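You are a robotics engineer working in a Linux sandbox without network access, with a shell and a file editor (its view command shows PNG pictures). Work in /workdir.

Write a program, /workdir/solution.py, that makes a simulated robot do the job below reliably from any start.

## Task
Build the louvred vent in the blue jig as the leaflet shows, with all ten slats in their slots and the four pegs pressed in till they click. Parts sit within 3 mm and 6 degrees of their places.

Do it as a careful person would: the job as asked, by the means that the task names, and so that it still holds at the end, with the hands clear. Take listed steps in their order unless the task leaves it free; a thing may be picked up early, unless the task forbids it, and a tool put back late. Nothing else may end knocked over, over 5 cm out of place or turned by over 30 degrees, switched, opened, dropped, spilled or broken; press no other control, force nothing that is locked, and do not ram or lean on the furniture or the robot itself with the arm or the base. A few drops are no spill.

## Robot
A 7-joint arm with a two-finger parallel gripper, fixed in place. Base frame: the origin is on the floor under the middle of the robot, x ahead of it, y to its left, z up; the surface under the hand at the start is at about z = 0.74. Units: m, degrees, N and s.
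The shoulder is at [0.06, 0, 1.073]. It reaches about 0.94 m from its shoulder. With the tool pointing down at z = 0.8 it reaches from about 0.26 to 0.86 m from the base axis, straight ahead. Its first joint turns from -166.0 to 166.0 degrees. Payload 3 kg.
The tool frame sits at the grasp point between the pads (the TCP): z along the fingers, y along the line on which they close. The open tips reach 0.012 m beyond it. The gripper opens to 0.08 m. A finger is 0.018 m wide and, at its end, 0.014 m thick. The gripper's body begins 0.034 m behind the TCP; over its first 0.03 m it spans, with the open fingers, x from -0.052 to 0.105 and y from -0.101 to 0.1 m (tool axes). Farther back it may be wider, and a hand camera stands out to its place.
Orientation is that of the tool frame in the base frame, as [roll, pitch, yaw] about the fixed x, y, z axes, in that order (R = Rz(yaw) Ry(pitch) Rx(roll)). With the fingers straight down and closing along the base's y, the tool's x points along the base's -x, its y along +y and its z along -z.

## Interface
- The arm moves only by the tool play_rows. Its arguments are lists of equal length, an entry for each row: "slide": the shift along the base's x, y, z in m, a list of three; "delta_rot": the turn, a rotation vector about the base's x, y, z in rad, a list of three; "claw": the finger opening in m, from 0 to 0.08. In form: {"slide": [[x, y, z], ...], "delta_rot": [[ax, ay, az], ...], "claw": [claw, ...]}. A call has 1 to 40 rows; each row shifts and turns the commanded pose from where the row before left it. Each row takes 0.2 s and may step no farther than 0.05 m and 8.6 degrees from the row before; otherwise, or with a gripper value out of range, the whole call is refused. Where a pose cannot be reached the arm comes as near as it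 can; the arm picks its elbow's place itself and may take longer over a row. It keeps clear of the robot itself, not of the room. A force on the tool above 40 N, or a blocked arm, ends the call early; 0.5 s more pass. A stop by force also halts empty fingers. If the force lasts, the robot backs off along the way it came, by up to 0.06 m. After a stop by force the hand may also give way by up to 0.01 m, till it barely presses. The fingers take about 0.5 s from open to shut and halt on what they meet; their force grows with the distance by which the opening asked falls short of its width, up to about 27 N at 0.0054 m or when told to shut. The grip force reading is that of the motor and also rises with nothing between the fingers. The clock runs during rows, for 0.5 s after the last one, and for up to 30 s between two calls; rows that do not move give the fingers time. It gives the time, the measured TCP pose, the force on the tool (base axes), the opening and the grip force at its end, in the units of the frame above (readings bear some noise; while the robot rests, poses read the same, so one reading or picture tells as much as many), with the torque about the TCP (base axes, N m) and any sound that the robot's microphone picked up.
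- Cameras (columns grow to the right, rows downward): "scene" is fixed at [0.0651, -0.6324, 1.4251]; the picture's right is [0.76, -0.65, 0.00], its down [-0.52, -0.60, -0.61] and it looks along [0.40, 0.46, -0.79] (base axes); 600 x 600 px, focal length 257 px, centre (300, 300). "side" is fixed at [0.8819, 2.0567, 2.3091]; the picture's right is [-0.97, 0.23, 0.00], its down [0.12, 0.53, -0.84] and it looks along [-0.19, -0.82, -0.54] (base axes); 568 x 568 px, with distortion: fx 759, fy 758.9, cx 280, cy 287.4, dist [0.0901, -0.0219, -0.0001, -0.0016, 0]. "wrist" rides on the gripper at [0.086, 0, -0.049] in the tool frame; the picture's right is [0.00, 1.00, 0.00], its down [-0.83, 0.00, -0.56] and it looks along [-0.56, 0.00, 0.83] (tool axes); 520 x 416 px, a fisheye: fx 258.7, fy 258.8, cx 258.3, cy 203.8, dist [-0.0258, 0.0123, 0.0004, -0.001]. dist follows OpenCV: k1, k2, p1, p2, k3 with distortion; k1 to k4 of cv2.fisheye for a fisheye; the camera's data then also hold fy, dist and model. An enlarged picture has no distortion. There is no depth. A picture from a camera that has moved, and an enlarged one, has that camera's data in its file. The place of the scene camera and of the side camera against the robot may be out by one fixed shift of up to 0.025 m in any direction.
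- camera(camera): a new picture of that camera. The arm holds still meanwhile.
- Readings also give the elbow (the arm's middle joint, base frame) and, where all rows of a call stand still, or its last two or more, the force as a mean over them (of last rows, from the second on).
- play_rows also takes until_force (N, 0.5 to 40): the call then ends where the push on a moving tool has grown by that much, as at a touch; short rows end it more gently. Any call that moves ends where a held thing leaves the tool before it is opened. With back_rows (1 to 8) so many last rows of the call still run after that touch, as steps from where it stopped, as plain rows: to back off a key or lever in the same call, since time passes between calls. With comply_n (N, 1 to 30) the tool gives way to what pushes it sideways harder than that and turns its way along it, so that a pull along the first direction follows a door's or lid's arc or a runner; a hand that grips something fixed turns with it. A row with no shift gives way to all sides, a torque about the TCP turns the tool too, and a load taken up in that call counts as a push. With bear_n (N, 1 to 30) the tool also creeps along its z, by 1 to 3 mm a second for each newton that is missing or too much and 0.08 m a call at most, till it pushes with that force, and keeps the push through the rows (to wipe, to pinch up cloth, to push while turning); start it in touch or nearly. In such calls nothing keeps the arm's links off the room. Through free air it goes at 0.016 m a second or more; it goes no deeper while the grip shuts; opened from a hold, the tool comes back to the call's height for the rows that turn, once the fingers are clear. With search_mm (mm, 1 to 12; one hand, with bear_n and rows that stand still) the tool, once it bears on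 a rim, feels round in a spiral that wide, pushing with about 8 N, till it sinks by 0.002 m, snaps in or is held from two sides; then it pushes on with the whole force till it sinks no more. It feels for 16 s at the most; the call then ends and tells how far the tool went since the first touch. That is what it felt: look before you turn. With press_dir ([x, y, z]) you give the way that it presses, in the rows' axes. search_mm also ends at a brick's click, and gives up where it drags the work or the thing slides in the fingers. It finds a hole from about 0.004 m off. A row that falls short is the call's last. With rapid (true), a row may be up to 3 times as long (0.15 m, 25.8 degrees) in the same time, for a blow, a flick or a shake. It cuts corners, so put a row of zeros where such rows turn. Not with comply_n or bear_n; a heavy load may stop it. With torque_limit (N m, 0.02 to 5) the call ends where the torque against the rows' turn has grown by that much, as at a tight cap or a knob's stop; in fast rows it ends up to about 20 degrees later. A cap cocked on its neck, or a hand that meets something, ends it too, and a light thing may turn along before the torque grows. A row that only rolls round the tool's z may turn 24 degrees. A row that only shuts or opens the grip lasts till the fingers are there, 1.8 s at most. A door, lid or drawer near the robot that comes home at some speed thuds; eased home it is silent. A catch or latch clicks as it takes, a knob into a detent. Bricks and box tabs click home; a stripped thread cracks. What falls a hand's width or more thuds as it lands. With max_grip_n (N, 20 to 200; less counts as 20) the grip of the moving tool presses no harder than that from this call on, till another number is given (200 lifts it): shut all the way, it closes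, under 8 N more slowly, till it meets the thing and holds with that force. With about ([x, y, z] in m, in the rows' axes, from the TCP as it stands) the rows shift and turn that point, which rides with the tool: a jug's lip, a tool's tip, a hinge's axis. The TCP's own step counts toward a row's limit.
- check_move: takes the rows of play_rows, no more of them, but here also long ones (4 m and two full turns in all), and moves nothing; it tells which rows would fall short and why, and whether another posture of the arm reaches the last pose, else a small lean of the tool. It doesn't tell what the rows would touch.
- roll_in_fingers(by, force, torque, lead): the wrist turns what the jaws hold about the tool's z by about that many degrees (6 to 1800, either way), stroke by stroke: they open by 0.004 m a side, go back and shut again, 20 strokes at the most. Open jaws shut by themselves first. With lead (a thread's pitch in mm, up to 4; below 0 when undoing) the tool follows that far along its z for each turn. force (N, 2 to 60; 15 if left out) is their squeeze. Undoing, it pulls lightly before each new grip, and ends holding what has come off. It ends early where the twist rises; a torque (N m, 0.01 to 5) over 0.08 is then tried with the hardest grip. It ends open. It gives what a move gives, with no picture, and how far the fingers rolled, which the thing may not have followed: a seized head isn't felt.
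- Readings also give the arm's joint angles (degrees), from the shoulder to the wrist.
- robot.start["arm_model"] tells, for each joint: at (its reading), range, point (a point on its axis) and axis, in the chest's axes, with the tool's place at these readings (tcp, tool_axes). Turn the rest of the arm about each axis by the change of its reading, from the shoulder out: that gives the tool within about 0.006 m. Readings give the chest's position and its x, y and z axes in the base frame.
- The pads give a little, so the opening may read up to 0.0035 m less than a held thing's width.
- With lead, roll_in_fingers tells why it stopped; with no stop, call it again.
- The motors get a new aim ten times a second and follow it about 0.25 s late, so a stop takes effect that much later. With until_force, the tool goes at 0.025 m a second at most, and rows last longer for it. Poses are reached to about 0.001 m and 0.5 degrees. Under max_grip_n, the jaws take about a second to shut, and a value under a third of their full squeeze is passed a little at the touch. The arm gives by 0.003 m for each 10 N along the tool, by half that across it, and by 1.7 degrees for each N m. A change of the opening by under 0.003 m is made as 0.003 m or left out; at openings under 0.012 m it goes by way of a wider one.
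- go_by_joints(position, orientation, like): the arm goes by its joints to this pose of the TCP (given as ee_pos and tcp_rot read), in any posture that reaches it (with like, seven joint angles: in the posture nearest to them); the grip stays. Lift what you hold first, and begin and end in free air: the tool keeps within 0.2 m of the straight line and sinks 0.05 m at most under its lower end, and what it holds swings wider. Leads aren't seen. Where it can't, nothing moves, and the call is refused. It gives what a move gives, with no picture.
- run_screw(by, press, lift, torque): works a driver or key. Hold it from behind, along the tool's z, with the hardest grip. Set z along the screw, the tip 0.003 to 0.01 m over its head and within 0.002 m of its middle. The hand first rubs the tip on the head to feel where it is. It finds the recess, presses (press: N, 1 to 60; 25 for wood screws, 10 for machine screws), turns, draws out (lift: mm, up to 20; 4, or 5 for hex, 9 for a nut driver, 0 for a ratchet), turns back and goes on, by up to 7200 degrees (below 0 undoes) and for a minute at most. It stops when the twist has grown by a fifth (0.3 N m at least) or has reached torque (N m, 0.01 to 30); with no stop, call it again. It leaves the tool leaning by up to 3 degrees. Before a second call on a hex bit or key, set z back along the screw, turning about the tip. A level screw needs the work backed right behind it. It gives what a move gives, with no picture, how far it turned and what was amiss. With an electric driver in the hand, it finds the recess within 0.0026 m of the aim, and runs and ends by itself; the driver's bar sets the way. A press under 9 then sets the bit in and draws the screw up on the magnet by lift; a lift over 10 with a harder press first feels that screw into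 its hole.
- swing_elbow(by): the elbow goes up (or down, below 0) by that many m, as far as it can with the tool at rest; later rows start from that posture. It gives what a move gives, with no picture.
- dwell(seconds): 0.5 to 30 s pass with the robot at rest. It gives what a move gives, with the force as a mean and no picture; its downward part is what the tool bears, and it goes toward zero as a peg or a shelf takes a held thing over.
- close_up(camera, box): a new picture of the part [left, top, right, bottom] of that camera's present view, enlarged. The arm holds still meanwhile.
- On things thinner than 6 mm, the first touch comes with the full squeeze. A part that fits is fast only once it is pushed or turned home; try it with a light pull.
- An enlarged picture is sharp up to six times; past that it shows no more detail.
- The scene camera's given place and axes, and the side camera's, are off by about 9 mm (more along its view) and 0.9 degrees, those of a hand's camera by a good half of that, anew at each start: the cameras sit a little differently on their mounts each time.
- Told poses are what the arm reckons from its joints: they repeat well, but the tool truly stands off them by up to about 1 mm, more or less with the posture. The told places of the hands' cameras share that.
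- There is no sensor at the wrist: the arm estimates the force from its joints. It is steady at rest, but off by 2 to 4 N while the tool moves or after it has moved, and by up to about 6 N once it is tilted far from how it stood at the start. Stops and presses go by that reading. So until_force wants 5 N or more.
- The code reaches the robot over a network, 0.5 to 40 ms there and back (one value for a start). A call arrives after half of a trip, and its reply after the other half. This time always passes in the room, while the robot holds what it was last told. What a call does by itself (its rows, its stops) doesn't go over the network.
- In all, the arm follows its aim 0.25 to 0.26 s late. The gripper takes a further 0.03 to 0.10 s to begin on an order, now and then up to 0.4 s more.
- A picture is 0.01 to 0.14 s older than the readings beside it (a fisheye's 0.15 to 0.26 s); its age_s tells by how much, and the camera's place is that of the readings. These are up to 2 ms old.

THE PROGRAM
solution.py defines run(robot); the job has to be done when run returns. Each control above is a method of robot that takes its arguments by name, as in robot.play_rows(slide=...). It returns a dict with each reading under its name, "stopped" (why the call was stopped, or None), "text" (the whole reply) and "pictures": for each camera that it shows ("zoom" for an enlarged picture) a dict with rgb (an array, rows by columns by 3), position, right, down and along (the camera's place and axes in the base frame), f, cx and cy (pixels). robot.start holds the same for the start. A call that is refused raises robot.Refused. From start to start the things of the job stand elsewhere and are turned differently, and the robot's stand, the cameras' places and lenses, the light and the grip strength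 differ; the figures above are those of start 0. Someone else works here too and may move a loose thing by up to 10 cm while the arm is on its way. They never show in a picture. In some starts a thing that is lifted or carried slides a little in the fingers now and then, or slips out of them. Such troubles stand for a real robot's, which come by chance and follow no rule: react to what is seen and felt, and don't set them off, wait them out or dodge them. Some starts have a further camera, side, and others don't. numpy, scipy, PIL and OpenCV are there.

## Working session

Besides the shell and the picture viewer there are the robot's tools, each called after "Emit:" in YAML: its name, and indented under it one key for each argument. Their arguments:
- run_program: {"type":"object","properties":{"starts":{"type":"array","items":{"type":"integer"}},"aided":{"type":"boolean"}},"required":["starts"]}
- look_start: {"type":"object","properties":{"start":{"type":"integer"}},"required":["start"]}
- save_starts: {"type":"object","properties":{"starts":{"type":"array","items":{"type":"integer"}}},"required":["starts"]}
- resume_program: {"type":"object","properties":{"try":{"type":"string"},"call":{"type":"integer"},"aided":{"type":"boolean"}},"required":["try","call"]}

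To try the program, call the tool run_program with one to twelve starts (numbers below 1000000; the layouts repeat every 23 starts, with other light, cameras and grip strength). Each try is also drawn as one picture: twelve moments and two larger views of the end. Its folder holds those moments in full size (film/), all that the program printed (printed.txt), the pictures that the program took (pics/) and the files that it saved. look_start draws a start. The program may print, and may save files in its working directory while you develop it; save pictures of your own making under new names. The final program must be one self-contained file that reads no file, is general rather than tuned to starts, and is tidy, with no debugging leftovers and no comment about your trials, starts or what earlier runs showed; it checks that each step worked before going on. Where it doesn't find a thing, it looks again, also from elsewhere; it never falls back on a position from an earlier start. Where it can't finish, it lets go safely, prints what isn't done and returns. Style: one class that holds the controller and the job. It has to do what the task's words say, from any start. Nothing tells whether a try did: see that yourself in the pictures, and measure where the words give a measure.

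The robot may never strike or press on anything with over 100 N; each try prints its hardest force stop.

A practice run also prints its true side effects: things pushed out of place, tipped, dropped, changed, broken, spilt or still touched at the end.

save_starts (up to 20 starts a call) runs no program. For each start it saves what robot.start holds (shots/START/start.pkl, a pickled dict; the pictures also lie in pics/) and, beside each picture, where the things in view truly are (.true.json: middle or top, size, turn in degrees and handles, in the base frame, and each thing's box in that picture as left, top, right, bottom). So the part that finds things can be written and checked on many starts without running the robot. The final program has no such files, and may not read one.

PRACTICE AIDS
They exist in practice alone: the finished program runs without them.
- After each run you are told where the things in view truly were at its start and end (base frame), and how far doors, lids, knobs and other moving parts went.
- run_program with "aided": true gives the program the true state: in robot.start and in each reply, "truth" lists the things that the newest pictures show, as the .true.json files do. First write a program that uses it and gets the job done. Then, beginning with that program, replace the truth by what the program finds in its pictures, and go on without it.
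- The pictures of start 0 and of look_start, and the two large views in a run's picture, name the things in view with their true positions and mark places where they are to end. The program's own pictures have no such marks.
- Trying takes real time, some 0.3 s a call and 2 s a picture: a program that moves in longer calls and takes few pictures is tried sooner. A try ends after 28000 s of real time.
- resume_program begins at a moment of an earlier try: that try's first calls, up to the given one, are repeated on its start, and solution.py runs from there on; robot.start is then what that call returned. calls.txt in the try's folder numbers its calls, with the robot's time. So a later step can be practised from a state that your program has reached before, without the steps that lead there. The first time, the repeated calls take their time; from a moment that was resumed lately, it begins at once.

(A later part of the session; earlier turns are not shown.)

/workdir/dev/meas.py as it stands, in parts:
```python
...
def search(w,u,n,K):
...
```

```bash
cd /workdir; python3 - <<'E'
import re,glob,numpy as np
np.set_printoptions(precision=1,suppress=True,linewidth=200)
for d in sorted(glob.glob('runs/016_*')):
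    L=open(d+'/notes.txt').read().split('\n'); print(d, 'postures',sum('posture' in l for l in L))
    cur=[]
    for l in L:
        if ' pick ' in l and 'share' in l: kind=l.split()[2]; cur=[]; 
        m=re.search(r'(in hand|placed) (\d+) (\S+) \((.*?)\)',l)
        if m:
            v=np.array([float(x or 0) for x in m[4].replace('-0 ','0 ').split(' ')]); v[5]=(v[5]+90)%180-90
            cur.append((m[2],m[3],v))
            if m[1]=='placed':
                a,b=cur[0][2],cur[1][2]
                if np.abs(a-b)[[0,4]].max()>1 or abs(a-b)[2]>1.3 or np.abs(b[[0,4]]).max()>1.3 or np.abs(v[:3]).max()>(3.5 if kind=='slat' else 1.5) or float(m[3])<.4: print('  ',kind,*[f'#{n} {s} {v[[0,2,4]] if i<2 else v}' for i,(n,s,v) in enumerate(cur)])
E
grep -n -B8 "placed 51 " runs/016_start4/notes.txt | cut -c1-170;  grep -n -B5 "placed 79 " runs/016_start9/notes.txt | cut -c1-170
```

```text
runs/016_start10 postures 12
   slat #45 0.92 [ 0.5 -2.7 -0.2] #46 0.91 [-0.7  1.7 -0.9] #47 0.42 [ 0.1  0.8 -2.6 -0.3 -0.1  0.9]
   slat #57 0.62 [-0.2 -0.7  0.8] #58 0.86 [-0.7  0.8 -0.3] #59 0.74 [ 0.1  0.4 -7.5 -0.8 -0.2  0.2]
   slat #61 0.7 [-0.4 -1.9  1.8] #62 0.88 [ 0.2 -3.6  1.2] #63 0.72 [ 0.2  1.  -3.1 -1.1 -0.5  0.2]
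   strip #77 0.91 [-1.7 -0.7  0.1] #78 0.91 [-0.4 -0.9 -0.1] #79 0.9 [ 0.7  0.6  0.7 -0.  -0.1  0.1]
runs/016_start2 postures 8
   slat #45 0.95 [-0.7 -0.1  0.3] #46 0.92 [-1.3 -0.3  0.6] #47 0.51 [ 0.1  1.2 -1.4  0.8  0.1  0.2]
   strip #85 0.87 [0.8 0.9 0.2] #86 0.9 [2.9 0.8 0.1] #87 0.95 [0.3 0.3 0.1 0.  0.2 0.1]
runs/016_start4 postures 12
   near #25 0.63 [0.3 0.6 0.2] #26 0.65 [0.6 0.4 0.2] #27 0.87 [-1.6  0.  -0.9  0.1  0.1 -0.1]
   slat #45 0.97 [-0.2  0.   0.4] #46 0.86 [-1.5 -0.1  0.8] #47 0.64 [-0.1  0.6 -2.2  1.2  0.3  0. ]
   slat #49 0.97 [0.6 0.4 0.5] #50 0.84 [-0.6  0.2  0.8] #51 0.75 [ 0.  -0.4 20.9  0.5  0.9  0.5]
   slat #53 0.95 [0.  0.2 0.5] #54 0.94 [-0.   0.2  0.4] #55 0.62 [ 0.1 -0.4 -3.7 -1.5 -1.1 -0. ]
   slat #61 0.88 [-0.2  0.   0.4] #62 0.92 [-1.5  0.1  0.7] #63 0.76 [-0.1  0.5 -2.3  0.9  0.2  0. ]
   slat #73 0.83 [ 0.3 -0.5  0.3] #74 0.85 [ 0.1 -0.4  0.3] #75 0.95 [ 0.4  0.5 -8.7 -0.4  0.7  0. ]
runs/016_start6 postures 7
   slat #41 0.84 [-0.4 -2.4  1.8] #42 0.94 [ 0.  -2.5  1.2] #43 0.77 [ 1.7  0.4 -6.9 -0.2 -0.  -0.1]
   slat #45 0.87 [-0.4 -0.3  0.4] #46 0.97 [-0.4 -0.4  0.4] #47 0.78 [ 1.3  0.4 -7.1 -0.1  0.1 -0. ]
   slat #49 0.85 [ 0.4 -0.3  0.5] #50 0.96 [ 0.3 -0.3  0.7] #51 0.81 [ 1.   0.2 -6.1 -0.3  0.1 -0.1]
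   slat #53 0.88 [-0.6 -0.3  0.7] #54 0.96 [-0.7 -0.4  0.8] #55 0.81 [ 1.1  0.4 -6.7 -0.2  0.4 -0.1]
   slat #57 0.85 [0.3 1.4 0.6] #58 0.97 [0.4 0.3 0.1] #59 0.84 [ 0.7  0.6 -5.8 -0.3 -0.  -0. ]
   slat #61 0.79 [ 0.4  1.1 -0.2] #62 0.97 [0.3 0.4 0.2] #63 0.82 [ 1.3  0.4 -6.8 -0.1  0.1 -0. ]
   slat #65 0.85 [ 0.5  1.2 -0.3] #66 0.99 [0.3 0.6 0.2] #67 0.77 [ 0.8  0.3 -6.8 -0.1  0.4 -0.1]
   slat #69 0.79 [ 0.5  1.2 -0.5] #70 0.98 [0.3 0.6 0.1] #71 0.84 [ 0.8  0.2 -6.3 -0.3  0.2 -0.1]
   slat #73 0.66 [ 0.1 -2.4  0.3] #74 0.92 [-0.1 -3.6  0.5] #75 0.89 [ 1.2  0.3 -7.2 -0.3 -0.3  0. ]
   slat #77 0.71 [0.  0.2 0.3] #78 0.98 [-0.2 -0.2  0.6] #79 0.89 [ 0.7  0.1 -7.5 -0.5 -0.4  0.1]
runs/016_start8 postures 13
   slat #38 0.79 [0.2 0.5 0.5] #39 0.91 [-0.2  0.2  0.8] #40 0.85 [ -0.1   0.  -10.8   0.5   0.1  -0. ]
   slat #42 0.78 [ 0.1 -0.2  0.1] #43 0.85 [-0.3 -0.9  0.8] #44 0.84 [ -0.1  -0.1 -12.3   0.4  -0.1   0.1]
   slat #46 0.85 [0.1 0.2 0.2] #47 0.87 [-0.1 -0.1  0.6] #48 0.62 [ 0.  -0.7 -9.9 -2.3 -0.3  0. ]
   slat #50 0.89 [-0.8  0.6  0.2] #51 0.96 [-1.2  0.2  0.7] #52 0.88 [ -0.2  -0.1 -11.1   0.5   0.1   0. ]
   slat #54 0.84 [0.6 0.4 0. ] #55 0.9 [-0.2 -0.2  0.8] #56 0.89 [ -0.1   0.  -10.6   0.2   0.1  -0. ]
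   slat #58 0.7 [-1.4  0.6 -0.3] #59 0.82 [-2.  -0.3  0.7] #60 0.84 [  0.1  -0.5 -10.6  -2.4  -0.4   0. ]
   slat #62 0.82 [-0.1  0.1 -0.1] #63 0.94 [-0.6 -0.4  0.4] #64 0.91 [ -0.1   0.  -10.3  -0.    0.3  -0.1]
   slat #66 0.83 [ 0.7 -0.1 -0.1] #67 0.96 [ 0.3 -0.3  0.2] #68 0.84 [ -0.1   0.  -11.5   0.4  -0.1   0. ]
   slat #70 0.85 [0.  0.1 0.1] #71 0.92 [ 0.  -0.3  0.3] #72 0.94 [ -0.2  -0.3 -12.4   0.3  -0.4   0.1]
   slat #74 0.68 [0.3 0.1 0.1] #75 0.86 [-0.2 -0.4  0.6] #76 0.95 [ -0.2  -0.5 -12.2   0.5   0.1   0.1]
   strip #78 0.91 [ 2.  -0.   0.1] #79 0.85 [ 1.  -0.1  0.2] #80 0.94 [ 1.7  0.1  0.5  0.  -0.1  0.2]
runs/016_start9 postures 6
   slat #41 0.98 [-0.4 -1.6  1.1] #42 0.93 [-0.5 -2.1  1.3] #43 0.7 [ 0.2  0.9 -2.8 -1.1 -0.4 -0. ]
   slat #57 0.94 [ 1.3 -1.1  1.4] #58 0.98 [ 1.4 -1.2  1.3] #59 0.8 [-0.1 -0.9 20.9  0.6  2.   1.1]
   slat #61 0.94 [ 0.6 -1.4  1.7] #62 0.94 [ 0.6 -1.8  1.8] #63 0.62 [-0.   0.5 -2.6  0.8  0.4 -0.1]
   slat #69 0.88 [-0.2 -1.3  2. ] #70 0.92 [-0.2 -1.9  2.1] #71 0.64 [ 0.   0.8 -2.4  0.7  0.1 -0. ]
   slat #73 0.95 [ 0.2 -0.3  1.2] #74 0.96 [0.3 4.8 0.6] #75 0.9 [ 0.3  0.9 -2.7 -1.2 -0.1  0. ]
   slat #77 0.82 [ 0.5 -2.1  1.8] #78 0.92 [ 0.8 -3.5  1.8] #79 0.55 [ 0.  -0.2  7.4  0.2  1.8  2.5]
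52-[187]   placed 47 0.64 (-0.08 0.57 -2.16 1.18 0.27 0.01)
53-[189] pick slat share 0.96 (1.3 0.62 0 0 0 -0.05) 18 15.99 6.31 (0 0 22 0 0 0)
54-[198]   grip 5.0 (-0.79 -0.26 -0.21 0.1 -0.11 -0.07) [0.5, 0.2, -0.8]
55-[201]   in hand 49 0.97 (0.64 0.26 0.36 -0.01 0.45 0.01) 5.0
56-[206]   in hand 50 0.84 (-0.6 0.27 0.24 -0.02 0.81 0.02) 5.0
57-[206]   above (0.16 -0.11 -0.06 -0.01 -0.11 -0) [-0.7, -0.1, -1.0] (-34.8 10.1 15.3 148.2 41.5 40.5 -55.8)
58-[207]       > stopped in row 12: force
59-[207]   down False (-0.94 -0.31 -5.51 -0.01 0.06 0.1) [2.0, 0.7, -3.3] [0.17, 0.13, 0.03]
60:[210]   placed 51 0.75 (0.03 -0.43 20.89 0.47 0.89 0.51)
107-[339]   in hand 77 0.82 (0.51 0.23 -2.06 -0.05 1.81 0.22) 5.3
108-[345]   in hand 78 0.92 (0.85 0.25 -3.54 -0.24 1.79 0.14) 5.3
109-[345]   above (-0.26 -0.47 -0.17 -0.02 0.24 -0.16) [-1.7, 0.4, 0.0] (-39.3 26.8 0.6 118.9 27.1 57.3 -58.4)
110-[346]       > stopped in row 12: force
111-[346]   down False (-0.56 -0.13 -5.55 -0.02 0.24 -0.16) [-1.1, 0.8, 1.2] [-0.01, -0.18, -0.03]
112:[349]   placed 79 0.55 (0.01 -0.25 7.44 0.17 1.78 2.46)
```

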